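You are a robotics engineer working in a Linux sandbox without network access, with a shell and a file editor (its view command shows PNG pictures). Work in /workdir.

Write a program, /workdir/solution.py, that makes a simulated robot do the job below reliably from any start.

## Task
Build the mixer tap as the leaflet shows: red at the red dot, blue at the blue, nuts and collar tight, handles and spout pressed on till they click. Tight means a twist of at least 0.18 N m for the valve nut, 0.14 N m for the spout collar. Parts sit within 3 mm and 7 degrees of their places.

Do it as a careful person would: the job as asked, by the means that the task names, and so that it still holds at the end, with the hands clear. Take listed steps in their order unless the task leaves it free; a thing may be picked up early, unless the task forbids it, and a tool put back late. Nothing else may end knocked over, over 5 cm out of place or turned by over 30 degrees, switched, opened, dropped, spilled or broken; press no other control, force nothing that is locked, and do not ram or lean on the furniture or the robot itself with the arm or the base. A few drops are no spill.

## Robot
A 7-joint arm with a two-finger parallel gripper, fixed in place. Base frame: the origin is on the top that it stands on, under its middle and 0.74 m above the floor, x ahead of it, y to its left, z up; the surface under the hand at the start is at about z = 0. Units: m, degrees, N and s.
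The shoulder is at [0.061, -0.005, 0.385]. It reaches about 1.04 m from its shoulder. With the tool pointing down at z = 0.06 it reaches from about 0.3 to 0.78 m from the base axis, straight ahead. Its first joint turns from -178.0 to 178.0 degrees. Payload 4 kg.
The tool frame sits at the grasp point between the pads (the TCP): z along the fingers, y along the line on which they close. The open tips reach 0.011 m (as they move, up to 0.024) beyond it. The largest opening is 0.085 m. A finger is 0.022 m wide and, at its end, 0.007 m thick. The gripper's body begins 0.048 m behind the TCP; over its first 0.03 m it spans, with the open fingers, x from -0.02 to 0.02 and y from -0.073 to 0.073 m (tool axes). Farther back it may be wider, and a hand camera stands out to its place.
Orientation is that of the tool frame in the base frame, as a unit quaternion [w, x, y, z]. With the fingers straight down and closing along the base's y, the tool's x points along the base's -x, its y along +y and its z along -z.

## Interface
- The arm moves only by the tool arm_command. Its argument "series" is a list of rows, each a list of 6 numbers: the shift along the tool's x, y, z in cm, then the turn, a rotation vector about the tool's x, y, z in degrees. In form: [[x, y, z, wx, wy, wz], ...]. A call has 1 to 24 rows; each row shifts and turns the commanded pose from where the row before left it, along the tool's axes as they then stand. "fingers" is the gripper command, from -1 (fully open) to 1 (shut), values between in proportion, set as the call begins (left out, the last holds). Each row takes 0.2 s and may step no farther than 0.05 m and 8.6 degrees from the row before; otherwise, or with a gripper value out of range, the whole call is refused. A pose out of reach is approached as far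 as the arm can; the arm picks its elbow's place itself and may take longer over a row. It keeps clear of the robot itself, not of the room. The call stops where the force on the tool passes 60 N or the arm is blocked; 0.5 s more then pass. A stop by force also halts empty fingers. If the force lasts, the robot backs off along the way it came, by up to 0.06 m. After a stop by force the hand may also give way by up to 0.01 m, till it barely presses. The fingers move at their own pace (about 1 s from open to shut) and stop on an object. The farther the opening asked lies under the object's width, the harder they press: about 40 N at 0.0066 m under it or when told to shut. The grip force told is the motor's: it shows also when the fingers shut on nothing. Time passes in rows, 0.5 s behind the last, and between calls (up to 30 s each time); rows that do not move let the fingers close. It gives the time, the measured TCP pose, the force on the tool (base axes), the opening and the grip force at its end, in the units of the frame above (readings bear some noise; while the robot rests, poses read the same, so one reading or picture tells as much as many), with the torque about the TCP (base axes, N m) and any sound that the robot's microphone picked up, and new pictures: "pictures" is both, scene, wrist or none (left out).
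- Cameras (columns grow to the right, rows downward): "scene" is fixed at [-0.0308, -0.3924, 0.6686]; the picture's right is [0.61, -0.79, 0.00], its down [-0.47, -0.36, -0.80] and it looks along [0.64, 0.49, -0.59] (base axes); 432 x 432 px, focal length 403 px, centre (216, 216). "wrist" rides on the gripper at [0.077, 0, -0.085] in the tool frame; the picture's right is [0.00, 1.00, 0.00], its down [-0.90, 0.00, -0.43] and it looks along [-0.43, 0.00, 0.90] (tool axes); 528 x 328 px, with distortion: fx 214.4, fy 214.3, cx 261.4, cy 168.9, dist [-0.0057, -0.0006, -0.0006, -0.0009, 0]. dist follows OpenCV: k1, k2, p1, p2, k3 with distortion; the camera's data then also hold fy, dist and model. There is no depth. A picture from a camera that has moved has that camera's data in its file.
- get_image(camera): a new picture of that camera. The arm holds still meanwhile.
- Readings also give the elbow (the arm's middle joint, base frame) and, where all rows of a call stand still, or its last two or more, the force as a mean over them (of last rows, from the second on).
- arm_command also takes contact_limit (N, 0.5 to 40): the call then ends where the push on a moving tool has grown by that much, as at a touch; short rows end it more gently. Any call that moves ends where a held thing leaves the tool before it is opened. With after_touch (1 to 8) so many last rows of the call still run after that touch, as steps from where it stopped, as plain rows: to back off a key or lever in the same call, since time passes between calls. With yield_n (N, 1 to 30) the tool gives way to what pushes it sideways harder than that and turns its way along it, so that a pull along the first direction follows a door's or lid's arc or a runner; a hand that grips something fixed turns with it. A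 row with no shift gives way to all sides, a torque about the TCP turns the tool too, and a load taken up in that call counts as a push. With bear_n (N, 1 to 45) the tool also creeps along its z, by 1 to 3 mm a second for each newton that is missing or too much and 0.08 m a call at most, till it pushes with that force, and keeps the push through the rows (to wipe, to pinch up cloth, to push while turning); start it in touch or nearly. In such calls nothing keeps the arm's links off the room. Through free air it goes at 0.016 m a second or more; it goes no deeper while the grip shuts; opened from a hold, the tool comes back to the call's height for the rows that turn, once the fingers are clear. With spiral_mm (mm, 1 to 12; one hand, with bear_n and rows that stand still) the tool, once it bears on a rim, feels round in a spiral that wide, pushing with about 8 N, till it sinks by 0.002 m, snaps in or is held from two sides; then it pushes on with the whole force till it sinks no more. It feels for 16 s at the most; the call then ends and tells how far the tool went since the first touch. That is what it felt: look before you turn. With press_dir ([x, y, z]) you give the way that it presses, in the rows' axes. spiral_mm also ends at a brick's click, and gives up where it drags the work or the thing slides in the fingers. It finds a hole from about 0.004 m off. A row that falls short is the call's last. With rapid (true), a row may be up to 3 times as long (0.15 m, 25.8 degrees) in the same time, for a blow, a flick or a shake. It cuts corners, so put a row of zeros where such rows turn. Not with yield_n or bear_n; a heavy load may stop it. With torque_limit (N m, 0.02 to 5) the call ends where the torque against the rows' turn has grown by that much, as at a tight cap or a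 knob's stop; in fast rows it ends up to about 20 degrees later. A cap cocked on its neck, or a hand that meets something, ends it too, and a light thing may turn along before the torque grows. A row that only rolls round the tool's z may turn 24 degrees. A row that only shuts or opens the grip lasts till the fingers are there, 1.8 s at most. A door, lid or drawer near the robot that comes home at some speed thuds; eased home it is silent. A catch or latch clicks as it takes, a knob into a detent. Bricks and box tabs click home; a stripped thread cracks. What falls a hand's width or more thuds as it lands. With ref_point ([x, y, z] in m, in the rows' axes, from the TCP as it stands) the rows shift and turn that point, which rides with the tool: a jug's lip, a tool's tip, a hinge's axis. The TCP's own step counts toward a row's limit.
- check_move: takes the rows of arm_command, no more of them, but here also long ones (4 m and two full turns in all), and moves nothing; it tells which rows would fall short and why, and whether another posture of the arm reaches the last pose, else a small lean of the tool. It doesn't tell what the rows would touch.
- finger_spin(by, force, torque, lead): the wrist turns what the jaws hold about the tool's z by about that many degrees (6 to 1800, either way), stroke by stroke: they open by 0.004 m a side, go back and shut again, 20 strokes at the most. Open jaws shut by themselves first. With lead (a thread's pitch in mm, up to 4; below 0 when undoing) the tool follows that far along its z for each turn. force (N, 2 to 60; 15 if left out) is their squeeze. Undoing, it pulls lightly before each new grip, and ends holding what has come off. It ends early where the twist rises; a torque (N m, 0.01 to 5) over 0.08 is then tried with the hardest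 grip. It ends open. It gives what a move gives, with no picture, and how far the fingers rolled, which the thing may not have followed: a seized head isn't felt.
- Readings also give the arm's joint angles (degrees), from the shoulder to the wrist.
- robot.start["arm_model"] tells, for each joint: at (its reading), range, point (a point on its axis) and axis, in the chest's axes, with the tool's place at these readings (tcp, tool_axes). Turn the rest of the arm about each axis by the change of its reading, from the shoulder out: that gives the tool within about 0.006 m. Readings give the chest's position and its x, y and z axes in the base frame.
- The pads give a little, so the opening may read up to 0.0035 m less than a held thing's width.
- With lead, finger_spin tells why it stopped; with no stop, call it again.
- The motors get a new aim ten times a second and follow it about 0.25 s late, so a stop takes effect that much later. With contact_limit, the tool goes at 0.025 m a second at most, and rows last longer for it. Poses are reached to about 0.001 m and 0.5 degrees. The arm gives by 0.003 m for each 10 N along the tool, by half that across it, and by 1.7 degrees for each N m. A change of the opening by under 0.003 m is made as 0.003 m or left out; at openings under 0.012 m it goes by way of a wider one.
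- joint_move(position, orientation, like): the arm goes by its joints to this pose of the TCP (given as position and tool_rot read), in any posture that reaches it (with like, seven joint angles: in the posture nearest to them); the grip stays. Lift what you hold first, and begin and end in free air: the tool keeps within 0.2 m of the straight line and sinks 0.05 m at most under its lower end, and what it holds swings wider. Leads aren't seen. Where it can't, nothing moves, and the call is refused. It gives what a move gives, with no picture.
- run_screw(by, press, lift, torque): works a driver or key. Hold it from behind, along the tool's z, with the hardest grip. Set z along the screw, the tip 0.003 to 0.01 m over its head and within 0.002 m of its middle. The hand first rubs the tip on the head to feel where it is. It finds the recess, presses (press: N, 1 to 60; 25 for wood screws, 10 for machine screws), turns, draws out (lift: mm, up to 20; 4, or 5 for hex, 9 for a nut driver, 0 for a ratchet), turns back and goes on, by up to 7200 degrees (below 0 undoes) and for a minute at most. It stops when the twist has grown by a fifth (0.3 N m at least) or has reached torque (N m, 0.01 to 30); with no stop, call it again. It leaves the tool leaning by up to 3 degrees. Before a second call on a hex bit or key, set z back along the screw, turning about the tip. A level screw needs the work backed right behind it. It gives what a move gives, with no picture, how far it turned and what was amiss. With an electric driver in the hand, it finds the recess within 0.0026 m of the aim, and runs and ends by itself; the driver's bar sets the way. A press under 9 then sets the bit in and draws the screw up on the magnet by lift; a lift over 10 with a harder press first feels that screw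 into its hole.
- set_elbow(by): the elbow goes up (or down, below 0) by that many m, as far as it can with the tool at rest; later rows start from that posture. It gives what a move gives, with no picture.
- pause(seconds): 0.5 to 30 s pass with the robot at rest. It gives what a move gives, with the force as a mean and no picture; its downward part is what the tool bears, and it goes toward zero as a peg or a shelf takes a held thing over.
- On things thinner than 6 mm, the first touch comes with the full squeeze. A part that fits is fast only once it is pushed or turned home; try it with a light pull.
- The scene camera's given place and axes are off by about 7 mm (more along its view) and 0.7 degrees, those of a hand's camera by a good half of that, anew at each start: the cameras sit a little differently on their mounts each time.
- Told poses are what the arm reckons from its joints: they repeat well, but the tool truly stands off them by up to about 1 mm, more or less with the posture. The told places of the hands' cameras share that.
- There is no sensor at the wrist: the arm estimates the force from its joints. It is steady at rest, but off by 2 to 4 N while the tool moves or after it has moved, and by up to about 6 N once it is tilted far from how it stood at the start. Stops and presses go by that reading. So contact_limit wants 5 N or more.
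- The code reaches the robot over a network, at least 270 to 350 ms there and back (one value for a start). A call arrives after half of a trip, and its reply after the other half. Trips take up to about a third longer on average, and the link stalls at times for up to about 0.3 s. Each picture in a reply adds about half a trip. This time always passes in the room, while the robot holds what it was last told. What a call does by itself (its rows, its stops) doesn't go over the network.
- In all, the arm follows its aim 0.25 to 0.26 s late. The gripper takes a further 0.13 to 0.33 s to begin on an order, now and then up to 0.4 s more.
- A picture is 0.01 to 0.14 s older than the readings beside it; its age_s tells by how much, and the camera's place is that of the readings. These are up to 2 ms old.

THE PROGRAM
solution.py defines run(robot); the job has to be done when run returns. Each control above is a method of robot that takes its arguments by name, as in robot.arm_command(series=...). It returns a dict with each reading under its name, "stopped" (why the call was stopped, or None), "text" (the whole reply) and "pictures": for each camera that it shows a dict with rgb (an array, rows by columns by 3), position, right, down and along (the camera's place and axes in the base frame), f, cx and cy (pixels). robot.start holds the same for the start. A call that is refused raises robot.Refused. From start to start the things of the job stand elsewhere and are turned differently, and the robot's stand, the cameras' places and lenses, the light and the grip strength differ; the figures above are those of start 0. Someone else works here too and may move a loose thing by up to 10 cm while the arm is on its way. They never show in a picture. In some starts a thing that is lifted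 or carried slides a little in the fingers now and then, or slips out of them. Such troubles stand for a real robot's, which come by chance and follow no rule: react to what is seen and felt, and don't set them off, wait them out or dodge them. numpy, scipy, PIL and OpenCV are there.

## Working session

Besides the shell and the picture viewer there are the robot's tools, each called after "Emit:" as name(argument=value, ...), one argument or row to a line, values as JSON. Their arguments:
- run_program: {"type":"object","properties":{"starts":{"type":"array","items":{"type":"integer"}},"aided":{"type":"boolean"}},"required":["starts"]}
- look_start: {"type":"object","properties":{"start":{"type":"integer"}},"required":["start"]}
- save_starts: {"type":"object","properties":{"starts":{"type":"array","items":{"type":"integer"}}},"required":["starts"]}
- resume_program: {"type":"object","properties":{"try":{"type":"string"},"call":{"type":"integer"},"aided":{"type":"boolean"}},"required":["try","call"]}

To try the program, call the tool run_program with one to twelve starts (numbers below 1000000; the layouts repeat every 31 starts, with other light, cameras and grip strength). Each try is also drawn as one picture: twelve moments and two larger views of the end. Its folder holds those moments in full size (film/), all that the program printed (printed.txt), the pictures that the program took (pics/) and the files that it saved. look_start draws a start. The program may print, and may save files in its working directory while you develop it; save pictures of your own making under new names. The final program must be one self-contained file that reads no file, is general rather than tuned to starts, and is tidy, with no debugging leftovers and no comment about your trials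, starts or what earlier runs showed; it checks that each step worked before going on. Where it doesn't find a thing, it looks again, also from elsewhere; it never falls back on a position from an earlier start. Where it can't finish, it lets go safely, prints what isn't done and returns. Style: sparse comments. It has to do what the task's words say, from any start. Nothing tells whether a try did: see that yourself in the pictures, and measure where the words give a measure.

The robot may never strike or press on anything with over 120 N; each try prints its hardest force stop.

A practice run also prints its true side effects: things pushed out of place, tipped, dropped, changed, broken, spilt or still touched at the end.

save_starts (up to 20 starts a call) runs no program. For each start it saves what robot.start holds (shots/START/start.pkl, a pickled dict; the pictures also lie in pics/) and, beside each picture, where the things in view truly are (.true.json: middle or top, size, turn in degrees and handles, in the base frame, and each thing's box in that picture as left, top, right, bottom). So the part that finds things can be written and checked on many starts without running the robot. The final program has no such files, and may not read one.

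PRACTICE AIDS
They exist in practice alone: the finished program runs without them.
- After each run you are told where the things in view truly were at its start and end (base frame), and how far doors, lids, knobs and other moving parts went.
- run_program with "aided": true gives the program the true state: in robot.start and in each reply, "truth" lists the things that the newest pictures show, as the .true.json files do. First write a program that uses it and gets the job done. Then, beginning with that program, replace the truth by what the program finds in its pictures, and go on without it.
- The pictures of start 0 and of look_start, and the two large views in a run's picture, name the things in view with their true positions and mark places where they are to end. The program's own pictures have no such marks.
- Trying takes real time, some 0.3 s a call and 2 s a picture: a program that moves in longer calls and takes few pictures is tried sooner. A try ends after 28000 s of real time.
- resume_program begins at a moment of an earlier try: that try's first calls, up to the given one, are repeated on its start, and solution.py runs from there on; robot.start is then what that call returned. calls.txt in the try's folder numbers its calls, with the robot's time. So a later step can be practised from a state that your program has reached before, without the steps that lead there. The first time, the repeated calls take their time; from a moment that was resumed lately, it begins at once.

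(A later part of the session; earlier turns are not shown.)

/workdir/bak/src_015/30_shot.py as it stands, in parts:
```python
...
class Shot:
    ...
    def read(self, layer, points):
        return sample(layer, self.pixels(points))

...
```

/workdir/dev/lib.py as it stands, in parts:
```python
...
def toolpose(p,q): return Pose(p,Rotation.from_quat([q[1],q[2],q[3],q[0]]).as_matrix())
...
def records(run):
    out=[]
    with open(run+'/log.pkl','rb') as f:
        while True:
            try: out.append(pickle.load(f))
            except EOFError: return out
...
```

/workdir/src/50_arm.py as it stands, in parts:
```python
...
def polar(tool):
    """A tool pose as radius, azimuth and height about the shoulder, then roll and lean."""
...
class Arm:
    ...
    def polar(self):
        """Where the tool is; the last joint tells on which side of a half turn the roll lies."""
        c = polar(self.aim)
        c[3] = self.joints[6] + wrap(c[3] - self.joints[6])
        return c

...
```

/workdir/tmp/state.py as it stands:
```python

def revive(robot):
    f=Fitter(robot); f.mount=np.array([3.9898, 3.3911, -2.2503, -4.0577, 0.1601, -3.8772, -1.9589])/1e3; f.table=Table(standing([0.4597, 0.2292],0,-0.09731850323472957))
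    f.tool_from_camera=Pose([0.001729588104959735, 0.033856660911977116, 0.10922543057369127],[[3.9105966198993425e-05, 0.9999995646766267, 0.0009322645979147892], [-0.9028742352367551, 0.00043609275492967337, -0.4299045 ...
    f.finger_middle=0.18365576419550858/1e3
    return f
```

```bash
cd /workdir && cat src/80_job.py
```

```text
# ---------------------------------------------------------------- the job

PITCH, THREAD_TURNS, SPARE_TWIST = 0.0015, 2.8, 0.2


@dataclass
class Step:
    """A part goes into the socket at a place. Heights of its foot: above entry it is clear of the socket,
    under inside it has found its way in, at rest it is let go, and at home it ends."""
    kind: Kind
    place: Pose
    entry: float
    inside: float
    rest: float
    home: float
    twist: float = 0.0
    click: bool = False


def leaflet_steps(board, red_x):
    red, middle, blue = (board @ standing((x, 0), 0, -90) for x in (red_x, 0, -red_x))
    sides = {"red": red, "blue": blue}.items()
    return ([Step(SEAL, place, 0.072, 0.0675, 0.0655, 0.04) for _, place in sides]
            + [Step(CARTRIDGES[colour], place, 0.072, 0.06, 0.054, 0.054) for colour, place in sides]
            + [Step(NUT, place, 0.108, 0.0702, 0.068, 0.064, twist=0.18) for _, place in sides]
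            + [Step(BUSH, middle, 0.072, 0.065, 0.061, 0.047)]
            + [Step(COLLAR, middle, 0.075, 0.0704, 0.068, 0.064, twist=0.14)]
            + [Step(SHROUD, place, 0.108, 0.066, 0.06, 0.06) for _, place in sides]
            + [Step(HANDLES[colour], place, 0.108, 0.098, 0.091, 0.09, click=True) for colour, place in sides]
            + [Step(SPOUT, middle, 0.1, 0.0705, 0.047, 0.047, click=True)])


def likeliest_opening(touches):
    """Where an opening lies, from the places at which a part has landed on its bevelled rim."""
    spots, touches = level_shifts(0.008, 0.0002), np.array(touches)
    off = np.linalg.norm((spots[:, None] - touches)[..., :2], axis=2)
    level = touches[:, 2] - np.minimum(off, 0.0027)
    uneven = np.log1p(((level - np.median(level, axis=1, keepdims=True)) / 0.0005) ** 2).sum(1)
    tried = 3 * np.exp(-(off / 0.001) ** 2).sum(1)
    far = 2 * np.log1p(((spots[:, :2] / (0.0013, 0.0008)) ** 2).sum(1))
    return spots[np.argmin(uneven + tried + far)]


def fit_at_home(shots, step):
    """The height and turn in which a part shows on its socket, and its score."""
    shape = {SPOUT: NECK, SHROUD: SHROUD_RIM}.get(step.kind, step.kind.shape)
    poses = [step.place.at_height(step.home).turned(UP, a) for a in (span(-20, 20, 1) if step.kind.period else [0])]
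    pose, _ = search(shots, shape, poses, np.outer(span(-0.002, 0.012, 0.0005), UP))
    pose = refine(shots, shape, pose, (UP,), (UP,) if step.kind.period else ())
    return pose, match(shots, shape, pose)


def shows_seal(shots, mouth):
    """Whether a socket's rim is clear and a seal hides the chrome that glints at its bottom."""
    _, clear = search(shots, Shape([(r, 0) for r in SOCKET_RADII[SOCKET_PITCH]]), [mouth], level_shifts(0.001, 0.0005))
    inside = mouth.p + level_shifts(0.005, 0.001)
    glint = np.mean([sample(shot.busy, shot.pixels(inside)) for shot in shots])
    note("seal check %.2f %.2f" % (clear, glint), true(SEAL, mouth.p))  #DEV
    return clear > 0.55 and glint < 0.5


class Fitter(Worker):
    """Carries out the leaflet's steps."""

    def read_steps(self):
        for _ in range(3):
            with suppress(Trouble):
                shots = self.get_bearings()
                left, right = (share(shots, "red", dot) - share(shots, "blue", dot) for dot in self.table.board.out(DOTS))
                return leaflet_steps(self.table.board, -SOCKET_PITCH if left > right else SOCKET_PITCH)
        raise Trouble("the tap's board was not found")

    def points_round(self, step):
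        return apart_from(self.table.points(self.held), step.place.p)

    def choose(self, kind):
        if not self.table.loose(kind):
            raise Trouble("no %s is to be seen" % kind.name)
        return min(self.table.loose(kind), key=lambda part: np.linalg.norm(part.pose.p - self.table.board.p))

    def hover(self, step, period):
        """Carries the held part over the socket, turned by any multiple of period."""
        tools = [step.place.at_height(step.rest).turned(UP, a) @ self.in_hand.inverse() for a in range(0, 360, period)]
        options = [(min(strain(drawn_back(tool)), 10), tool) for tool in tools]
        tool = self.plan(options, step.kind.opening, self.points_round(step), slants=[0])[-1]
        tool = tool.shifted((step.entry + 0.008 - step.rest) * UP)
        self.travel(tool)
        self.arm.settle(tool, 0.001)

    def put_away(self):
        """Stands the spout in its block; anything else, or a spout that will not go there, goes on the table."""
        if self.held.kind is SPOUT and self.table.block:
            with suppress(Trouble):
                step = Step(SPOUT, self.table.block, BLOCK_TOP + 0.02, BLOCK_TOP - 0.015, 0, 0)
                self.hover(step, 10)
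                self.lower(step)
                self.leave_spout()
        if self.held:
            self.set_down()

    def bring(self, step):
        """Ends with the part held over its socket; one that is held askew is put down and taken anew."""
        kind, doubts = step.kind, 0
        for _ in range(8):
            part = self.choose(kind)
            if kind is not SPOUT:
                self.make_room(step.place.p, TURN_ROOM if step.twist else GRIP_ROOM)
                self.make_room(part.pose.p, GRIP_ROOM)
            try:
                self.take(part)
            except Blocked:
                self.get_at(part)
                self.look_round(kind)
                continue
            if part.stands() and (kind is SPOUT or self.in_hand.tilt > 168):
                self.hover(step, kind.period or 10)
                if kind in (SEAL, SPOUT) or doubts == 2 or self.holds_true():
                    return
                doubts += 1
            self.put_away()
        raise Trouble("the %s cannot be taken upright" % kind.name)

    def lower(self, step):
        """Lowers the held part to its rest; where it lands on a rim, it is lifted and tried a little aside."""
        arm, socket = self.arm, standing(step.place.p, 0, self.arm.tool.yaw)
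        drops_in = step.rest - step.home > 0.01
        over, touches = arm.aim.shifted(-0.003 * UP), []
        for _ in range(16):
            target = socket.out(likeliest_opening(touches)) if touches else socket.p
            over = over.shifted((target - self.held_pose().p) * (1, 1, 0))
            arm.move([arm.aim.at_height(over.p[2] + 0.005), over.shifted(0.005 * UP), over])
            touched = arm.feel((step.rest - (0 if drops_in else 0.006) - self.held_pose().p[2]) * UP)
            touches.append(socket.into(self.held_pose().p))
            note("lowered", round((touches[-1][2] - step.rest) * 1e3, 1), touches[-1][:2] * 1e3, "aimed", socket.into(target)[:2] * 1e3, touched)  #DEV
            if touches[-1][2] < step.inside:
                if (touched or drops_in) and self.feels(step.kind):
                    return
                break
            over = over.at_height(arm.tool.p[2] + 0.003)
        raise Trouble("the %s does not find its seat" % step.kind.name)

    def free_rolls(self, step, tool, hand):
        """The widest range of rolls through which the hand can turn at a socket."""
        rolls, points = span(-100, 100, 5), self.points_round(step)
        for gap in (0.012, 0.008, 0.005, 0.002):
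            free = [hand.clearance([tool.turned(UP, roll)], points, gap) >= gap for roll in rolls]
            runs = [rolls[run] for run in ndimage.find_objects(ndimage.label(free)[0])]
            widest = max(runs, key=len, default=[])
            if len(widest) > 9:
                return widest[0], widest[-1]
        raise Trouble("no room to turn the " + step.kind.name)

    def strokes(self, step, sense, turns):
        """Grips a nut anew for each stroke; gives the roll at which the stroke has to end, and the turns so far."""
        arm, kind, axis, opening = self.arm, step.kind, step.place.p, step.kind.width + 0.011
        tool = hanging(axis, step.rest + 0.001 + tip_reach(kind.width), heading(axis - SHOULDER))
        first, last = self.free_rolls(step, tool, Hand(opening))[::sense]
        start, turned = tool.turned(UP, first), 0
        while turned < turns:
            if arm.opening < opening - 0.003:
                arm.grip(opening)
            arm.raise_elbow(60)
            if not min(first, last) - 4 < arm.polar()[3] < max(first, last) + 4:
                self.travel(start)
            arm.aim = arm.tool
            back = [tool.turned(UP, roll) for roll in span(arm.polar()[3], first, 22)]
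            arm.move(line(arm.aim, back[0]) + back[1:])
            arm.settle(start, 0.0008)
            arm.grip(0)
            if not self.feels(kind):
                raise Trouble("the %s is not on its thread" % kind.name)
            yield last, turned
            turned += max(abs(first - arm.polar()[3]), 30) / 360

    def screw(self, step):
        """Runs a nut down stroke by stroke. As the readings are noisy, it has to hold the twist several times."""
        arm, proofs = self.arm, []
        for last, turned in self.strokes(step, -1, 8):
            angle, before = last + 15 - arm.polar()[3], arm.twist()
            stop = arm.send(arm.rolled(angle, 12, PITCH * angle / 360 * UP), torque_limit=0.28)
            note("stroke", round(last + 15 - angle - arm.polar()[3]), bool(stop), arm.twist())  #DEV
            if turned + abs(angle) / 360 > THREAD_TURNS and (stop or proofs or arm.twist() - before > 0.15):
                proofs.append(self.held_twist(step.kind))
                spare = np.mean(proofs) - step.twist
                if spare < 0:
                    proofs = []
                elif turned > THREAD_TURNS and len(proofs) >= (2 if spare > SPARE_TWIST else 4):
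                    return
        raise Trouble("the %s does not come tight" % step.kind.name)

    def held_twist(self, kind):
        """Turns on in small steps, then makes the same steps with open fingers, and compares the twists."""
        arm, start, twists = self.arm, self.arm.aim, []
        steps = arm.rolled(-15, 3, 0 * UP)
        for pose in steps:
            arm.move([pose])
            twists.append(arm.twist())
        arm.grip(kind.width + 0.011)
        arm.move([start])
        for pose in steps:
            arm.move([pose])
            twists.append(-arm.twist())
        note("twist %.2f" % (sum(twists) / len(steps)), twists)  #DEV
        return sum(twists) / len(steps)

    def unscrew(self, step):
        """Turns a nut back until a light pull lifts it."""
        arm = self.arm
        for last, _ in self.strokes(step, 1, 5):
            angle = last - arm.polar()[3]
            arm.move(arm.rolled(angle, 12, PITCH * angle / 360 * UP))
            if not arm.feel(0.006 * UP, 8):
                return
        raise Trouble("the %s does not come off" % step.kind.name)

    def true_up(self, step, clicks):
        """Lets go of a seated part to see how it is turned, and corrects that before a click locks it."""
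        arm, kind = self.arm, step.kind
        for _ in range(3):
            grip = arm.tool
            arm.grip(kind.opening)
            arm.move(line(arm.aim, arm.aim.shifted(0.07 * UP), 0.022))
            pose, score = fit_at_home([self.look()], step)
            arm.aim, error = arm.tool, wrap(step.place.yaw - pose.yaw)
            note("SAY yaw %.1f %.2f" % (error, score), true(kind, pose.p)[-40:-20])  #DEV
            arm.move(line(arm.aim, grip, 0.022))
            arm.settle(grip, 0.0008)
            arm.grip(kind.width - kind.squeeze)
            if abs(error) < 1.2 or score < 0.3 or arm.clicks > clicks:
                return
            arm.move([arm.aim.turned(UP, a, step.place.p) for a in span(0, error, 4)])

    def press(self, kind, clicks):
        """Pushes harder and harder until one more click has been heard."""
        for force in (20, 32, 45, 45):
            self.arm.bear(force)
            if self.arm.clicks > clicks:
                note("click at", force)  #DEV
                return
        raise Trouble("the %s did not click" % kind.name)

    def press_cap(self, step, clicks):
        arm = self.arm
        tool = hanging(step.place.p, step.inside + step.kind.height + tip_reach(0) + 0.002, arm.tool.yaw)
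        arm.move(line(arm.aim, tool))
        arm.grip(0)
        arm.settle(tool, 0.0006)
        arm.feel(-0.015 * UP)
        self.press(step.kind, clicks)

    def shows_home(self, step, shots):
        if step.kind is SEAL:
            return shows_seal(shots, step.place.at_height(RIM))
        pose, score = fit_at_home(shots, step)
        note("check", step.kind.name, "dz %.1f" % (1e3 * (pose.p[2] - step.home)), "%.2f/%.1f" % (score, pose.gap(step.place)[1]), true(step.kind, pose.p))  #DEV
        return pose.p[2] < step.home + 0.005 and pose.gap(step.place)[1] < 6 and score > (0.15 if step.click else 0.26)

    def check(self, step):
        """Looks at the fitted part, and again from other sides if that leaves a doubt."""
        arm, shots = self.arm, []
        above = max(step.entry, step.home + step.kind.height) + 0.04
        arm.move(line(arm.aim, arm.aim.at_height(above), 0.022))
        side = -np.sign(arm.polar()[3]) or 1
        for tool in [hanging(arm.aim.p, above + 0.01, arm.aim.yaw + side * a) for a in (0, 90, 45)]:
            if shots:
                if self.hand().clearance([tool], self.table.points(), 0.01) < 0.01:
                    continue
                self.travel(tool)
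            shots.append(self.look())
            if (step.kind is not SPOUT or len(shots) > 1) and self.shows_home(step, shots):
                return
        raise Trouble("the %s does not sit right" % step.kind.name)

    def take_back(self, step, part, tool):
        """Takes a part that does not sit right off the tap again, if it is there."""
        arm, kind = self.arm, step.kind
        self.travel(tool.shifted(0.04 * UP), kind.opening)
        arm.feel(-0.038 * UP, 8)
        arm.grip(kind.width - kind.squeeze)
        if self.feels(kind):
            if step.twist:
                self.unscrew(step)
            if arm.feel(0.03 * UP, 40):
                raise Trouble("the %s does not come off" % kind.name)
            self.held = part
        part.fitted = False

    def lost_at(self, step):
        """Whether the held part has slipped out right over its socket."""
        return (self.held and self.held.kind is step.kind is not SPOUT and not self.holds()
                and np.hypot(*(self.held_pose().p - step.place.p)[:2]) < 0.01)

    def fit(self, step):
        clicks = self.arm.clicks
        try:
            self.bring(step)
            self.lower(step)
        except Trouble:
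            if not self.lost_at(step):
                raise
            note("SAY lost at socket")  #DEV
        part, tool = self.held, self.arm.tool.shifted(step.place.at_height(step.rest).p - self.held_pose().p)
        if step.kind is SPOUT:
            self.true_up(step, clicks)
            self.press(SPOUT, clicks)
        self.let_go()
        part.fitted, part.pose = True, step.place.at_height(step.home)
        try:
            if step.twist:
                self.screw(step)
            elif step.click and step.kind is not SPOUT:
                self.press_cap(step, clicks)
            self.check(step)
        except Trouble:
            note("TROUBLE after release", sys.exc_info()[1])  #DEV
            self.take_back(step, part, tool)
            raise

    def empty_hand(self):
        if self.held and self.holds():
            self.put_away()
        self.held = None

    def complete(self, step, tries=8):
        """Fits a part; whenever something goes wrong, it frees the hand, looks round and begins anew."""
        fitted, wide = sum(part.fitted for part in self.table.parts), False
        for attempt in range(tries):
            try:
                if attempt:
                    self.empty_hand()
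                    wide = not wide and not self.table.loose(step.kind)
                    self.look_round(step.kind, wide)
                self.fit(step)
                return
            except Trouble as trouble:
                note("TROUBLE", trouble); self.look(); self.robot.get_image(camera="scene")  #DEV
                if attempt == tries - 1 or fitted != sum(part.fitted for part in self.table.parts):
                    raise
                print("Trying the %s again: %s." % (step.kind.name, trouble))

    def withdraw(self):
        """Lets go of what is held, where it is borne, and takes the hand up out of the way."""
        arm = self.arm
        with suppress(Exception):
            self.empty_hand()
        with suppress(Trouble):
            if self.held:
                arm.feel(-0.25 * UP)
            if arm.reading["grasp_force"] > 2:
                arm.grip(arm.opening + 0.014)
            arm.move(line(arm.aim, arm.aim.at_height(max(arm.aim.p[2], OVERVIEW))))


def run(robot):
    fitter, steps = Fitter(robot), leaflet_steps(Pose(), SOCKET_PITCH)
    try:
        steps = fitter.read_steps()
        while steps:
            note("STEP", steps[0].kind.name, 0)  #DEV
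            fitter.complete(steps[0])
            steps.pop(0)
        print("The tap is built.")
    except Exception as trouble:
        isinstance(trouble, Trouble) or note(_tb.format_exc())  #DEV
        print("Stopped: %s. Not done: %s." % (trouble, ", ".join(step.kind.name for step in steps)))
    fitter.withdraw()
```

```bash
cd /workdir && cat src/30_shot.py src/40_find.py
```

```text
# ---------------------------------------------------------------- pictures

def camera_pose(picture):
    axes = np.c_[picture["right"], picture["down"], picture["along"]]
    return Pose(picture["position"], Rotation.from_matrix(axes).as_matrix())


class Shot:
    """A picture and its camera; mount corrects the told place, axes and focal length."""

    def __init__(self, picture, mount=None, tool=None, opening=None):
        self.picture, self.tool, self.opening = picture, tool, opening
        self.told = camera_pose(picture)
        self.centre = np.array([picture["cx"], picture["cy"]], float)
        self.dist = np.array(picture.get("dist", np.zeros(5)), float)
        self.remount(np.zeros(7) if mount is None else mount)
        self.rgb = cv2.GaussianBlur(np.asarray(picture["rgb"], np.float32), (0, 0), 0.6)
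        self.open = self._not_hand(7 if mount is None else 2)
        self.dx = cv2.Sobel(self.rgb, cv2.CV_32F, 1, 0) / 8
        self.dy = cv2.Sobel(self.rgb, cv2.CV_32F, 0, 1) / 8
        xx, xy, yy = (self.dx ** 2).sum(2), (self.dx * self.dy).sum(2), (self.dy ** 2).sum(2)
        self.grain = 3 * np.sqrt(np.median((xx + yy)[self.open > 0])) + 1.5
        scale = self.open / (xx + yy + self.grain ** 2)
        self.busy = (xx + yy) * scale
        self.edge = np.dstack([(xx - yy) * scale, 2 * xy * scale])
        pixels = self.rgb[self.open > 0][::7]
        dull = pixels[np.ptp(pixels, axis=1) <= 0.25 * pixels.max(1)]
        self.grey = np.median(dull if len(dull) > 100 else pixels, axis=0)

    def crisp(self):
        """The same view without soft shading, such as shadows."""
        fine = 128 + 3 * (self.rgb - cv2.GaussianBlur(self.rgb, (0, 0), 1.5))
        return Shot(dict(self.picture, rgb=fine), self.mount, self.tool, self.opening)

    def remount(self, mount):
        self.mount = mount
        self.eye = self.told @ Pose(mount[:3], Rotation.from_rotvec(mount[3:6]).as_matrix())
        f = self.picture["f"]
        self.focal = np.array([f, self.picture.get("fy", f)]) * (1 + mount[6])

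    def _not_hand(self, margin):
        mask = np.ones(self.rgb.shape[:2], np.uint8)
        if self.tool is not None:
            for low, high in finger_boxes(self.opening):
                corners = self.pixels(self.tool.out(lattice(*zip(low, high))))
                cv2.fillConvexPoly(mask, cv2.convexHull(np.rint(corners).astype(np.int32)), 0)
        return cv2.erode(mask, np.ones((2 * margin + 1,) * 2, np.uint8)).astype(np.float32)

    def colour(self, name, pixels):
        """How much the pixels are of a colour, against the grey of the table."""
        def ramp(value, low, high):
            return np.clip((value - low) / (high - low), 0, 1)
        r, g, b = np.moveaxis((sample(self.rgb, pixels) + 4) / (self.grey + 4), -1, 0)
        top = np.maximum(np.maximum(r, g), b)
        yellow = (g - b) / (g + b)
        warm = ramp((g - b) / np.maximum(r - b, 0.01), 0.3, 0.45)
        tint = ramp(1 - np.minimum(np.minimum(r, g), b) / top, 0.25, 0.45)
        dark = ramp(top, 0.7, 0.5)
        return {"red": ramp((r - g) / (r + g), 0.12, 0.25) * (1 - warm),
                "blue": ramp((b - r) / (b + r), 0.1, 0.25),
                "brass": ramp(yellow, 0.15, 0.35) * warm,
                "wood": ramp(yellow, 0.06, 0.15) * warm,
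                "black": dark * (1 - tint),
                "pale": (1 - dark) * (1 - tint)}[name]

    def pixels(self, points):
        q = self.eye.into(points)
        depth = np.maximum(q[..., 2], 1e-3)
        x, y = np.clip(q[..., 0] / depth, -2.5, 2.5), np.clip(q[..., 1] / depth, -2.5, 2.5)
        k1, k2, p1, p2, k3 = self.dist
        rr = x * x + y * y
        gain = 1 + rr * (k1 + rr * (k2 + rr * k3))
        return np.stack([x * gain + 2 * p1 * x * y + p2 * (rr + 2 * x * x),
                         y * gain + p1 * (rr + 2 * y * y) + 2 * p2 * x * y], -1) * self.focal + self.centre

    def normals(self, points, tangents):
        along = unit(self.pixels(points + 1e-4 * tangents) - self.pixels(points))
        return np.c_[-along[:, 1], along[:, 0]]

    def pixel_size(self, point):
        return max(self.eye.into(point)[2], 0.02) / self.focal[0]

    def sees(self, points):
        return sample(self.open, self.pixels(points)) > 0.99


def sample(layer, pixels):
    flat = np.asarray(pixels, np.float32).reshape(-1, 2)
    block = np.pad(flat, ((0, -len(flat) % 256), (0, 0))).reshape(-1, 256, 2)
    values = cv2.remap(layer, block, None, cv2.INTER_LINEAR).reshape(-1, *layer.shape[2:])
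    return values[:len(flat)].reshape(np.shape(pixels)[:-1] + layer.shape[2:])


def doubled(directions):
    """Directions at twice their angle, so that opposite ones are equal."""
    x, y = directions.T
    return np.c_[x * x - y * y, 2 * x * y]


def edge_scores(shot, shape, pose, shifts, spacing=2.0):
    """How well the picture's edges follow the outline at each shift, and how much of it is in view."""
    points, tangents = shape.outline(pose.into(shot.eye.p), spacing * shot.pixel_size(pose.p))
    points = pose.out(points)
    pixels = shot.pixels(points + shifts[:, None])
    agree = (sample(shot.edge, pixels) * doubled(shot.normals(points, tangents @ pose.R.T))).sum(2)
    return agree.mean(1), sample(shot.open, pixels).mean(1)


def search(shots, shape, poses, shifts, spacing=2.0):
    """The best of the poses, each tried at all shifts, and its score."""
    best = (poses[0], -1.0)
    for pose in poses:
        agree, seen = np.sum([edge_scores(s, shape, pose, shifts, spacing) for s in shots], axis=0)
        scores = agree / np.maximum(seen, 0.6)
        if scores.max() > best[1]:
            best = (pose.shifted(shifts[scores.argmax()]), float(scores.max()))
    return best


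def level_shifts(reach, step):
    return lattice(span(-reach, reach, step), span(-reach, reach, step), [0])


def match(shots, shape, pose):
    return search(shots, shape, [pose], np.zeros((1, 3)))[1]


def trace(shot, shape, pose, reach):
    """Pairs outline points with the picture's nearest edges: points, pixels, normals, weights."""
    points, tangents = shape.outline(pose.into(shot.eye.p), 1.5 * shot.pixel_size(pose.p))
    pixels = shot.pixels(pose.out(points))
    normals = shot.normals(pose.out(points), tangents @ pose.R.T)
    offsets = span(-reach, reach, 0.5)
    probes = pixels[:, None] + offsets[:, None] * normals[:, None]
    across = (sample(shot.dx, probes) * normals[:, None, :1] + sample(shot.dy, probes) * normals[:, None, 1:])
    slope = ndimage.gaussian_filter1d(np.linalg.norm(across, axis=2), 0.8, axis=1, mode="nearest")
    before, here, after = slope[:, :-2], slope[:, 1:-1], slope[:, 2:]
    peaks = ((here > before) & (here >= after)) * here ** 2 / (here ** 2 + (2 * shot.grain) ** 2)
    row = np.arange(len(points))
    col = (peaks * np.exp(-(offsets[1:-1] / reach) ** 2)).argmax(1)
    a, b, c = before[row, col], here[row, col], after[row, col]
    offset = offsets[1:-1][col] + np.clip(0.25 * (c - a) / np.maximum(2 * b - a - c, 1e-6), -0.5, 0.5)
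    found = pixels + offset[:, None] * normals
    return points, found, normals, peaks[row, col] * (sample(shot.open, found) > 0.99)


def evidence(shot, shape, pose):
    """Counts the outline points that lie right on an edge of their direction, against those that do not."""
    points, found, normals, weights = trace(shot, shape, pose, 2.0)
    near = np.exp(-((shot.pixels(pose.out(points)) - found) ** 2).sum(1) / 0.8)
    parallel = np.maximum((unit(sample(shot.edge, found)) * doubled(normals)).sum(1), 0) ** 4
    return (weights * near * parallel - 0.25) @ shot.sees(pose.out(points))


def misfit(shot, pose, pairs):
    points, found, normals, weights = pairs
    return ((shot.pixels(pose.out(points)) - found) * normals).sum(1) * weights


def refine(shots, shape, pose, slides=(EX, EY), spins=(), about=None):
    """Fits the pose to the edges, sliding along and spinning about the given axes only."""
    def moved(x):
        new = pose
        for axis, angle in zip(spins, x[len(slides):]):
            new = new.turned(axis, angle, about)
        return new.shifted(x[:len(slides)] @ np.array(slides) / 1000)

    x = np.zeros(len(slides) + len(spins))
    for reach in (3.0, 2.0, 2.0):
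        pairs = [trace(s, shape, moved(x), reach) for s in shots]

        def residuals(x):
            new = moved(x)
            return np.concatenate([misfit(s, new, p) for s, p in zip(shots, pairs)] + [0.02 * x])
        x = least_squares(residuals, x, loss="cauchy", f_scale=0.5, max_nfev=12).x
    return moved(x)


# ---------------------------------------------------------------- finding things

def peaks(values, size, count):
    """Indices of the highest local maxima."""
    places = np.argwhere((values == ndimage.maximum_filter(values, size)) & (values > 0))
    return places[np.argsort(-values[tuple(places.T)])[:count]]


def board_guesses(shot, count=3):
    """Poses at which a board-sized patch of wood lies on the table."""
    cell = 0.008
    xs, ys = span(-0.3, 0.9, cell), span(-0.84, 0.84, cell)
    ground = lattice(xs, ys, [BOARD_TOP]).reshape(len(xs), len(ys), 3)
    wood = shot.colour("wood", shot.pixels(ground)) * shot.sees(ground)
    window = lattice(*[np.arange(-20, 21) * cell] * 2, [0])
    yaws, scores = np.arange(0, 180, 7.5), []
    for yaw in yaws:
        beyond = (np.abs(window @ turn(UP, yaw))[:, :2] - BOARD_HALF).max(1).reshape(41, 41)
        inside, around = (beyond < 0) & (beyond > -0.02), (beyond > 0.004) & (beyond < 0.03)
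        scores.append(cv2.filter2D(wood, -1, inside / inside.sum() - around / around.sum()))
    best, which = np.max(scores, axis=0), np.argmax(scores, axis=0)
    return [standing((xs[i], ys[j]), 0, yaws[which[i, j]]) for i, j in peaks(best - 0.15, 9, count)]


def find_board(shot):
    """The likeliest pose of the board in one picture, and its score."""
    best = (None, 0.0)
    for guess in board_guesses(shot):
        poses = [guess.turned(UP, flip + a) for flip in (0, 180) for a in span(-7.5, 7.5, 1.5)]
        pose, _ = search([shot], BOARD, poses, level_shifts(0.014, 0.002), 4.0)
        for flip in (0, 180):
            fitted = refine([shot], BOARD, pose.turned(UP, flip), (EX, EY, UP), (UP,))
            score = match([shot], BOARD, fitted)
            if score > best[1]:
                best = (fitted, score)
    return best


def calibrate(shots, board, mount):
    """Fits the hand camera's mount and the board's pose to pictures of the board."""
    fits = []
    for shot in shots:
        pose, _ = search([shot], BOARD, [board.turned(UP, a) for a in (-1.5, 0, 1.5)], level_shifts(0.026, 0.002), 4.0)
        pose = refine([shot], BOARD, pose, (EX, EY, UP), (UP,))
        if match([shot], BOARD, pose) > 0.4:
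            fits.append((shot, pose))
    if len(fits) < 4:
        raise Trouble("the board does not show in the hand camera")
    loose = np.array([0.005] * 3 + [0.01] * 3 + [0.01])

    def settle(x):
        for shot, _ in fits:
            shot.remount(x[:7] * loose)
        return standing(x[7:9] / 1000, 0, x[9])

    x = np.r_[mount / loose, 1000 * board.p[:2], board.yaw]
    for _ in range(3):
        pairs = [(shot, trace(shot, BOARD, pose, 2.0)) for shot, pose in fits]

        def residuals(x):
            pose = settle(x)
            return np.concatenate([misfit(shot, pose, p) for shot, p in pairs] + [0.3 * x[:7]])
        x = least_squares(residuals, x, loss="soft_l1", f_scale=0.3, max_nfev=30).x
        fits = [(shot, settle(x)) for shot, _ in fits]
    return x[:7] * loose, settle(x)


def best_views(shots, point, count=5):
    """The pictures that show a point from nearest by."""
    return sorted((s for s in shots if s.sees(point)), key=lambda s: np.linalg.norm(s.eye.p - point))[:count]


def share(shots, colour, points):
    """How much of what shows at the points is of that colour."""
    amount = sum((s.colour(colour, s.pixels(points)) * s.sees(points)).sum() for s in shots)
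    return amount / max(sum(s.sees(points).sum() for s in shots), 1)


def find_leaflet(shots, board):
    behind = board @ standing((0, 0.25))
    views = best_views(shots, behind.p, 6)
    shifts = lattice(span(-0.2, 0.2, 0.05), span(-0.12, 0.15, 0.003), [0]) @ board.R.T
    pose, _ = search(views, Shape(lines=LEAFLET.lines[:1]), [behind.turned(UP, a) for a in span(-15, 15, 1)], shifts, 8.0)
    shifts = lattice(span(-0.2, 0.2, 0.003), span(-0.09, 0.03, 0.003), [0]) @ pose.R.T
    pose = refine(views, LEAFLET, search(views, LEAFLET, [pose], shifts, 16.0)[0], spins=(UP,))
    return pose, match(views, LEAFLET, pose)


def table_map(shots, board, measure, height):
    """The mean of measure(shot, pixels) over the table round the board, with the cells' places."""
    xs, ys = span(-0.56, 0.56, 0.003), span(-0.4, 0.4, 0.003)
    cells = board.out(lattice(xs, ys, [height])).reshape(len(xs), len(ys), 3)
    total, weight = 0.0, 1e-6
    for shot in shots:
        pixels = shot.pixels(cells)
        nearness = sample(shot.open, pixels) / np.linalg.norm(cells - shot.eye.p, axis=2) ** 6
        total, weight = total + nearness * measure(shot, pixels), weight + nearness
    return total / weight, cells


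def in_block(block, yaw):
    return standing(block.p, BLOCK_PLATE, yaw)


def fit_spout(shots, block):
    """The spout's pose in its block, and its score."""
    views = best_views(shots, block.p + 0.12 * UP, 6)
    if not views:
        return block, 0.0
    pose, _ = search(views, NECK, [in_block(block, a) for a in range(0, 360, 4)], level_shifts(0.002, 0.002), 4.0)
    pose = refine(views, NECK, pose, spins=(UP,))
    return pose, match(views, NECK, pose)


def find_block(shots, board, bare_table):
    wood, cells = table_map(shots, board, lambda shot, pixels: shot.colour("wood", pixels), BLOCK_PLATE)
    wood = ndimage.gaussian_filter(wood * bare_table(cells), 5)
    best = (None, 0.0)
    for i, j in peaks(wood - 0.25, 15, 6):
        views = best_views(shots, cells[i, j], 4)
        poses = [standing(cells[i, j], 0, a) for a in range(0, 90, 6)]
        pose = refine(views, BLOCK, search(views, BLOCK, poses, level_shifts(0.02, 0.0025), 4.0)[0], spins=(UP,))
        best = max(best, (pose, match(views, BLOCK, pose)), key=lambda found: found[1])
    return best


def likeness(shots, kind, pose):
    """Edge score of a part at a pose, lessened where its colour is missing."""
    skin = pose.out(kind.skin)
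    fit = min(1, share(shots, kind.colour, skin) / kind.coloured)
    if kind.colour in ("pale", "black"):
        fit *= np.clip(1.3 - 2 * sum(share(shots, colour, skin) for colour in ("red", "blue", "brass")), 0, 1)
    return fit * match(shots, kind.shape, pose)


def fit_part(shots, kind, poses, reach=0.012):
    """The pose of a part within reach of one of the poses."""
    shots = [shot.crisp() for shot in shots] if kind is SPOUT else shots
    step = np.clip(1.2 * shots[0].pixel_size(poses[0].p), reach / 12, 0.002)
    pose, _ = search(shots, kind.shape, poses, level_shifts(reach, step), 3.0)
    return refine(shots, kind.shape, pose, spins=(UP,) if len(poses) > 1 else ())


def find_part(shots, kind, spot, fallen):
    """The pose of a part near a spot, and its likeness. If it may have fallen, all its stances are tried."""
    poses = [fit_part(shots, kind, kind.stances(spot, 0, 0))]
    if fallen:
        poses += [fit_part(shots, kind, kind.stances(spot, *fall), 0.01 + kind.height / 4) for fall in kind.falls]
        poses.sort(key=lambda pose: sum(evidence(shot, kind.shape, pose) for shot in shots))
    return poses[-1], likeness(shots, kind, poses[-1])


def find_lying_spout(shots, board, bare_table):
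    busy, cells = table_map(shots, board, lambda shot, pixels: sample(shot.busy, pixels), 0.009)
    busy = busy * bare_table(cells)
    ridges = ndimage.gaussian_filter(busy, 1.5) - ndimage.gaussian_filter(busy, 5)
    guesses = []
    for pose in (pose for fall in SPOUT.falls for pose in SPOUT.stances(0 * UP, *fall)):
        stencil = np.histogram2d(*(pose.out(SPOUT.skin) @ board.R).T[:2], span(-0.1515, 0.1515, 0.003))[0] > 0
        scores = cv2.filter2D(ridges, -1, stencil / stencil.sum(), borderType=cv2.BORDER_CONSTANT)
        guesses.append((pose.shifted(cells.reshape(-1, 3)[scores.argmax()] * (1, 1, 0)), scores.max()))
    pose, _ = max(guesses, key=lambda guess: guess[1])
    views = best_views(shots, SPOUT.middle(pose), 4) or shots
    pose = fit_part(views, SPOUT, [pose.turned(UP, a, SPOUT.middle(pose)) for a in span(-10, 10, 2)])
    return pose, likeness(views, SPOUT, pose)


def roundness(shot, pixels):
    """High where edges of all directions lie close together, as round a small thing."""
    def spread(layer):
        return cv2.GaussianBlur(layer, (0, 0), 5)
    mixed = spread(shot.busy ** 2) - np.linalg.norm(spread(shot.edge * shot.busy[..., None]), axis=2)
    return sample(np.log(np.maximum(mixed / 0.01, 1)), pixels)


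def likely_spots(shots, board, bare_table, count):
    values, cells = table_map(shots, board, roundness, 0.012)
    values = ndimage.gaussian_filter(np.exp(values) * bare_table(cells), 2)
    return [cells[i, j] * (1, 1, 0) for i, j in peaks(values - 5, 9, count)]
```

```bash
cd /workdir && ls runs/043_start78 runs/043_start81 shots | head -80; cat runs/043_start78/notes.txt | head -60; cat runs/043_start78/calls.txt | head -30; cat dev/build.py; cat dev/lib.py; cat dev/ed.py; cat tmp/exp.py; cat dev/state.py
```

```text
runs/043_start78:
calls.txt
film.png
log.pkl
notes.txt
printed.txt
solution.py

runs/043_start81:
calls.txt
film.png
log.pkl
notes.txt
printed.txt
solution.py

shots:
0
1
10
11
12
13
14
15
16
17
18
19
2
20
21
22
23
24
25
26
27
28
29
3
30
4
5
6
7
8
9
  #1 get_i camera=wrist  
  #2 get_i camera=scene  
  #3 arm_c series=24 fingers=-1.0 7.0 [0.3031,0.2345,0.3308] [0.5,0.4,-1.2] 0.0851 0.1 tz -0.16 j[176,-13,126,113,12,60,-63] 
  #4 arm_c series=10 fingers=-1.0 10.1 [0.2102,0.2719,0.3115] [-0.4,0.8,-1.8] 0.0851 0.0 tz -0.11 j[176,-19,102,120,22,58,-176] 
  #5 get_i camera=wrist  
  #6 arm_c series=4 fingers=-1.0 12.1 [0.275,0.1638,0.3095] [-2.7,1.5,-1.6] 0.0851 0.1 tz -0.07 j[138,-21,84,126,25,58,-158] 
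  #7 get_i camera=wrist  
  #8 arm_c series=6 fingers=-1.0 15.3 [0.46,0.1134,0.312] [-0.8,0.7,-1.4] 0.0851 0.0 tz -0.15 j[149,-36,109,102,37,70,-141] 
  #9 get_i camera=wrist  
  #10 arm_c series=7 fingers=-1.0 18.7 [0.7098,0.1078,0.3101] [-1.4,0.4,-0.4] 0.0851 0.1 tz -0.13 j[173,-62,121,38,49,95,-115] 
  #11 get_i camera=wrist  
  #12 arm_c series=5 fingers=-1.0 22.0 [0.703,0.153,0.31] [0.0,-0.1,-1.1] 0.0851 0.1 tz -0.16 j[175,-71,90,38,78,105,-125] out of reach, approached as far as the arm can: row 3 (row 3: joint 1 at its end (1 is at the shoulder); short by 0.03 m and 0.0 degrees)
  #13 get_i camera=wrist  
  #14 get_i camera=scene  
  #15 arm_c series=15 fingers=-1.0 26.5 [0.4176,0.3009,0.3097] [-0.1,-1.6,-0.9] 0.0851 0.1 tz -0.02 j[176,-53,94,92,53,85,-176] out of reach, approached as far as the arm can: row 10 (row 10: joint 1, 7 at its end (1 is at the shoulder); short by 0.036 m and 0.0 degrees)
  #16 get_i camera=wrist  
  #17 get_i camera=scene  
  #18 arm_c series=6 fingers=-1.0 29.9 [0.3862,0.3018,0.3097] [-0.2,1.1,-1.3] 0.0851 0.2 tz -0.12 j[176,-47,99,97,47,78,-175] out of reach, approached as far as the arm can: row 2 (row 2: joint 1, 7 at its end (1 is at the shoulder); short by 0.012 m and 1.0 degrees)
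  #19 arm_c series=1 30.9 [0.3862,0.3018,0.3098] [-0.1,1.2,-1.4] 0.0851 0.1 tz -0.13 j[176,-47,99,97,47,78,-175] 
cpu 2
1 0.2 s get_image
2 0.6 s get_image
3 7.0 s arm_command
4 10.1 s arm_command
5 10.3 s get_image
6 12.1 s arm_command
7 12.4 s get_image
8 15.3 s arm_command
9 15.5 s get_image
10 18.7 s arm_command
11 19.0 s get_image
12 22.0 s arm_command
13 22.3 s get_image
14 22.8 s get_image
15 26.5 s arm_command
16 26.8 s get_image
17 27.2 s get_image
18 29.9 s arm_command
19 30.9 s arm_command
"""build.py [final | extra files...]: lines ending in '#DEV' are left out of the final build."""
import glob,sys
s=''.join(open(f).read() for f in sorted(glob.glob('/workdir/src/*.py')))
if sys.argv[1:]==['final']:
    s=''.join(l for l in s.splitlines(True) if not l.rstrip().endswith('#DEV')).rstrip()+'\n'
else:
    for f in sys.argv[1:]: s+='\n'+open(f).read()
    s+=open('/workdir/dev/devlog.py').read()
compile(s,'solution.py','exec')
open('/workdir/solution.py','w').write(s); print(len(s.splitlines()),'lines')
import glob,sys,pickle,json,time
for _f in sorted(glob.glob('/workdir/src/*.py')): exec(compile(open(_f).read(),_f,'exec'))
np.set_printoptions(precision=4,suppress=True,linewidth=200)
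def save(n,im): cv2.imwrite('/workdir/tmp/'+n+'.png',np.ascontiguousarray(im[...,::-1]) if im.ndim==3 else im)
def grid(ims,n):
    ims=list(ims)
    while len(ims)%n: ims.append(ims[0]*0)
    return np.vstack([np.hstack(ims[i:i+n]) for i in range(0,len(ims),n)])
def toolpose(p,q): return Pose(p,Rotation.from_quat([q[1],q[2],q[3],q[0]]).as_matrix())
def draw(shot,items,centre=None,half=40,k=4,text=''):
    im=shot.picture['rgb']
    if centre is None: o=np.zeros(2);size=(int(im.shape[1]*k),int(im.shape[0]*k))
    else: o=np.rint(shot.pixels(centre))-half;size=(int(2*half*k),)*2
    out=cv2.warpAffine(im,np.array([[k,0,-o[0]*k],[0,k,-o[1]*k]],float),size,flags=cv2.INTER_CUBIC)
    for shape,pose in items:
        P,T=shape.outline(pose.into(shot.eye.p),max(1.5,5/k)*shot.pixel_size(pose.p)); P=pose.out(P)
        for (u,v),s in zip((shot.pixels(P)-o)*k,shot.sees(P)):
            if s: cv2.circle(out,(int(round(u*4)),int(round(v*4))),2,(0,255,0),-1,cv2.LINE_AA,2)
    cv2.putText(out,text,(2,12),0,0.42,(255,255,0))
    return out
def note(*a): print(*a)
def records(run):
    out=[]
    with open(run+'/log.pkl','rb') as f:
        while True:
            try: out.append(pickle.load(f))
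            except EOFError: return out
def pictures(run,cam='wrist'):
    """[(call number, picture, tool, opening, truth)]"""
    out=[]
    for n,name,kw,d in records(run):
        if 'position' in d and name!='check_move': tool,w=toolpose(d['position'],d['tool_rot']),d['width']
        if cam in d['pictures']:
            p=d['pictures'][cam]
            if 'rgb' in p: im=cv2.imdecode(p['rgb'],1)
            else:
                f=[f for f in glob.glob(f'{run}/pics/*_{cam}.json') if np.allclose(json.load(open(f))['position'],p['position'],atol=1e-4)]
                if not f: continue
                im=np.ascontiguousarray(cv2.imread(f[0][:-4]+'png')[...,::-1])
            out.append((n,dict(p,rgb=im),tool,w,d.get('truth')))
    return out
import re
def bearings(run):
    l=[l for l in open(run+'/notes.txt') if l.startswith('mount')][-1]
    v=[float(x) for x in re.findall(r'-?\d+\.\d*(?:e-?\d+)?',l)]
    return np.array(v[:7])/1e3,standing(v[7:9],0,v[10])
def rounds(run):
    """Lists of overview shots: [(first call, shots, truth)]"""
    run='/workdir/runs/'+run; mount,board=bearings(run); out=[]; cur=[]
    for n,p,t,w,tr in pictures(run)+[(0,0,Pose(),0,0)]:
        if abs(t.p[2]-0.31)<0.004 and w>0.08: cur.append((n,p,t,w,tr))
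        else: cur=[]
        if len(cur)==12: out.append(cur); cur=[]
    return mount,board,out
def sub(f,*pairs):
    p='/workdir/src/'+f+'.py'; s=open(p).read()
    for a,b in zip(pairs[::2],pairs[1::2]):
        assert s.count(a)==1,(f,s.count(a),a)
        s=s.replace(a,b)
    open(p,'w').write(s)
def put(f,start,text):
    """Replaces the def/class that begins with start."""
    p='/workdir/src/'+f+'.py'; L=open(p).read().splitlines(True)
    i=[k for k,l in enumerate(L) if l.lstrip().startswith(start)]; assert len(i)==1,(f,start,i); i=i[0]
    ind=len(L[i])-len(L[i].lstrip()); j=i+1
    while j<len(L) and (not L[j].strip() or len(L[j])-len(L[j].lstrip())>ind): j+=1
    if text:
        while not L[j-1].strip(): j-=1
    open(p,'w').write(''.join(L[:i])+text.lstrip('\n')+''.join(L[j:]))
FIRST,LAST=12,12
def run(robot):
    f=revive(robot); steps=leaflet_steps(f.table.board,-SOCKET_PITCH); f.arm.facing=heading(f.table.board.p-SHOULDER)
    for s in steps[:FIRST-1]:
        p=[p for p in f.table.parts if p.kind is s.kind and not p.fitted][0]; p.fitted,p.pose=True,s.place.at_height(s.home)
    note('STEP x 0'); f.look_round(steps[FIRST-1].kind)
    try:
        for s in steps[FIRST-1:LAST]: note('STEP',s.kind.name,0); f.complete(s,4)
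    except Trouble as e: print(e)
    f.withdraw()
"""state.py RUN: writes tmp/state.py with revive(robot) -> Fitter that knows the mount and board of that run."""
exec(open('/workdir/dev/lib.py').read())
import re
run='/workdir/runs/'+sys.argv[1]
l=[l for l in open(run+'/notes.txt') if l.startswith('mount')][-1]
v=[float(x) for x in re.findall(r'-?\d+\.\d*(?:e-?\d+)?',l)]
P=pictures(run)[1:13]
t=mean_pose([camera_pose(p).inverse()@tool for n,p,tool,w,tr in P])
open('/workdir/tmp/state.py','w').write(f'''
def revive(robot):
    f=Fitter(robot); f.mount=np.array({v[:7]})/1e3; f.table=Table(standing({v[7:9]},0,{v[10]}))
    f.tool_from_camera=Pose({t.p.tolist()},{t.R.tolist()})
    f.finger_middle={v[11]}/1e3
    return f
''')
print(v,t.p)
```

```bash
cd /workdir && cat > tmp/j.py <<'E'
exec(open('/workdir/dev/lib.py').read())
import os
for s in range(31):
    d=pickle.load(open(f'shots/{s}/start.pkl','rb'))
    print(s,np.round(d['position'],3),np.round(d['joint angles']), np.round(polar(toolpose(d['position'],d['tool_rot']))[:4],2))
d=pickle.load(open(f'shots/0/start.pkl','rb'))
for j in d['arm_model']['joints'] if 'joints' in d['arm_model'] else d['arm_model']: print(j)
print(d['arm_model'].keys())
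r=records('runs/043_start78')
print(r[0][:3], {k:v for k,v in r[0][3].items() if k in ('joint angles','position')})
E
python tmp/j.py; cat dev/devlog.py; cat dev/odd.sh dev/ss.sh
```

```text
0 [ 0.521 -0.155  0.374] [  10.   30.   48.   80.  -22.   79. -142.] [   0.49  -18.62    0.37 -161.38]
1 [0.286 0.36  0.361] [ 55.  18.  -4.  93.   1.  69. 121.] [  0.43  57.86   0.36 122.03]
2 [0.536 0.084 0.358] [-21.  36. -55.  80.  30.  79. 145.] [  0.48   9.97   0.36 169.91]
3 [0.312 0.405 0.344] [ 54.  26.  -5.  85.   2.  70. 120.] [  0.48  58.07   0.34 121.93]
4 [0.187 0.405 0.365] [ 70.  18.  -4.  92.   1.  70. 106.] [  0.42  72.61   0.36 107.28]
5 [ 0.518 -0.102  0.302] [  20.   34.   52.   92.  -28.   68. -142.] [   0.47  -12.54    0.3  -167.46]
6 [0.361 0.407 0.334] [ 55.  30.   3.  80.  -2.  70. 128.] [  0.51  53.5    0.33 126.27]
7 [0.241 0.433 0.37 ] [ 64.  24.  -5.  83.   2.  73. 111.] [  0.47  67.3    0.37 112.7 ]
8 [0.472 0.27  0.374] [ 23.  28. -16.  78.   7.  76. 141.] [  0.49  33.19   0.37 146.7 ]
9 [0.459 0.256 0.389] [ 20.  25. -20.  79.   9.  77. 140.] [  0.47  32.73   0.39 147.27]
10 [0.341 0.423 0.332] [ 59.  30.   4.  80.  -2.  70. 125.] [  0.51  56.4    0.33 123.48]
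11 [0.275 0.368 0.346] [ 56.  19.  -4.  94.   2.  66. 119.] [  0.43  59.69   0.35 120.2 ]
12 [0.239 0.354 0.342] [ 60.  16.  -4. 100.   1.  64. 116.] [  0.4   63.2    0.34 116.91]
13 [0.391 0.378 0.296] [ 48.  32.  -1.  85.   0.  64. 131.] [  0.5  48.8   0.3 131.2]
14 [0.448 0.1   0.388] [-29.  26. -64.  92.  24.  77. 142.] [  0.4   14.4    0.39 165.48]
15 [0.405 0.264 0.279] [ 28.  26. -14. 100.   7.  56. 136.] [  0.43  37.49   0.28 142.39]
16 [0.562 0.037 0.337] [-29.  44. -65.  79.  40.  81. 145.] [  0.5    4.2    0.34 175.8 ]
17 [ 0.368 -0.375  0.359] [ -48.   26.    4.   82.   -2.   72. -128.] [   0.49  -50.6     0.36 -129.4 ]
18 [ 0.532 -0.11   0.375] [  17.   31.   50.   81.  -23.   79. -146.] [   0.48  -13.08    0.37 -166.92]
19 [0.428 0.176 0.36 ] [ -7.  22. -45.  95.  16.  70. 138.] [  0.41  25.53   0.36 154.47]
20 [ 0.258 -0.33   0.282] [ -54.   19.    7.  109.   -3.   53. -118.] [   0.39  -58.97    0.28 -121.03]
21 [0.317 0.418 0.329] [ 55.  28.  -6.  84.   3.  68. 119.] [  0.49  58.43   0.33 121.57]
22 [0.241 0.35  0.322] [ 58.  17.  -6. 103.   2.  60. 115.] [  0.39  62.57   0.32 117.32]
23 [ 0.519 -0.163  0.288] [   6.   34.   41.   90.  -24.   65. -140.] [   0.49  -19.58    0.29 -160.42]
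24 [0.192 0.489 0.307] [ 71.  32.  -6.  82.   3.  66. 102.] [  0.51  74.94   0.31 105.06]
25 [ 0.509 -0.254  0.298] [ -14.   34.   26.   82.  -16.   67. -138.] [   0.52  -29.47    0.3  -150.53]
26 [ 0.523 -0.154  0.38 ] [  10.   30.   48.   79.  -22.   80. -142.] [   0.49  -18.42    0.38 -161.69]
27 [0.475 0.063 0.332] [-29.  30. -58.  96.  27.  69. 145.] [  0.42   8.6    0.33 171.17]
28 [0.188 0.399 0.328] [ 68.  20.  -6.  98.   2.  63. 106.] [  0.42  72.17   0.33 107.71]
29 [0.214 0.383 0.359] [ 64.  17.  -5.  96.   2.  68. 110.] [  0.41  68.13   0.36 111.87]
30 [0.481 0.252 0.37 ] [ 15.  29. -26.  78.  12.  76. 139.] [  0.49  30.93   0.37 149.07]
at
range
point
axis
slides
tcp
tool_axes
dict_keys(['at', 'range', 'point', 'axis', 'slides', 'tcp', 'tool_axes'])
(0, 'start', {}) {'position': [0.4588, 0.0326, 0.3771], 'joint angles': [130.7, -41.4, 88.1, 97.0, 41.5, 85.9, 133.2]}

# ---- development logging
import sys, pickle as _pickle, time as _time, traceback as _tb
np.set_printoptions(precision=4, suppress=True, linewidth=200)
def note(*a):
    with open('notes.txt', 'a') as f: print(*a, file=f)
class _Log:
    def __init__(s, robot):
        s._r = robot; s.start = robot.start; s.Refused = robot.Refused; s.n = 0
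        s._dump('start', {}, robot.start)
    def _dump(s, name, kw, d):
        rec = {k: v for k, v in d.items() if k != 'pictures'}
        rec['pictures'] = {c: dict(p, rgb=cv2.imencode('.png', np.asarray(p['rgb']))[1]) for c, p in (d.get('pictures') or {}).items()}
        with open('log.pkl', 'ab') as f: _pickle.dump((s.n, name, kw, rec), f)
        if d.get('pictures') and d.get('truth') is not None: _Log.truth = d['truth']
    def __getattr__(s, name):
        def call(**kw):
            s.n += 1
            try: d = getattr(s._r, name)(**kw)
            except s.Refused as e:
                note('#%d' % s.n, name, 'REFUSED', e); raise
            s._dump(name, kw, d)
            skip = ('t:', 'position', 'tool_rot', 'force:', 'ft_torque', 'width', 'grasp_force', 'joint angles', 'elbow', 'chest', 'truth', 'joints allow', 'mean force')
            k2 = {k: (len(v) if k == 'series' else round(v, 3) if isinstance(v, float) else v) for k, v in kw.items()}
            extra = ' | '.join(l for l in d['text'].split('\n') if not l.startswith(skip))[:330] if name != 'get_image' else ''
            vals = ' '.join(str(d[k]) for k in ('t', 'position', 'force', 'width', 'grasp_force') if k in d)
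            if 'joint angles' in d: vals += ' tz %s j%s' % (d['ft_torque'][2], [round(j) for j in d['joint angles']])
            note('  #%d' % s.n, name[:5], ' '.join('%s=%s' % (k[:7], v) for k, v in k2.items()), vals.replace(', ', ','), extra)
            return d
        return call
_Log.truth = None
def true(kind, p):
    c = [t for t in _Log.truth or [] if all(w in t['name'] for w in kind.name.split()) and (kind is not SPOUT or 'swan' in t['name'])]
    if not c: return ''
    t = min(c, key=lambda t: np.hypot(*(t['centre'][:2] - p[:2])))
    return 'TRUE %s yaw %s tilt %s z %s' % (t['centre'][:2], t['yaw'], t['tilt'], t['foot_top_z'])
_run = run
def run(robot):
    t = _time.process_time()
    try: _run(_Log(robot))
    except BaseException:
        note(_tb.format_exc()); raise
    finally: note('cpu', round(_time.process_time() - t))
bash dev/ss.sh $(cd runs; ls -d $1_*) | grep -E "==|<[^syc]|<stop|L.*L.*L|hold|plan[5-9]|plan[1-9][0-9]|click45" | cut -c1-${2:-260}
#!/bin/bash
python /workdir/dev/s.py "$@" | sed 's/TRUE \[[^]]*\] yaw [-0-9.]* //g; s/ z \[[^]]*\]//g; s/; the comma[^>]*//g; s/[-0-9.]* tilt/ t/g; s/SAY //g; s/ chk [^ ]* [^ ]*//g; s/the force on the tool changed by as much as was asked/touch/g; s/\/14\.0//g'
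```

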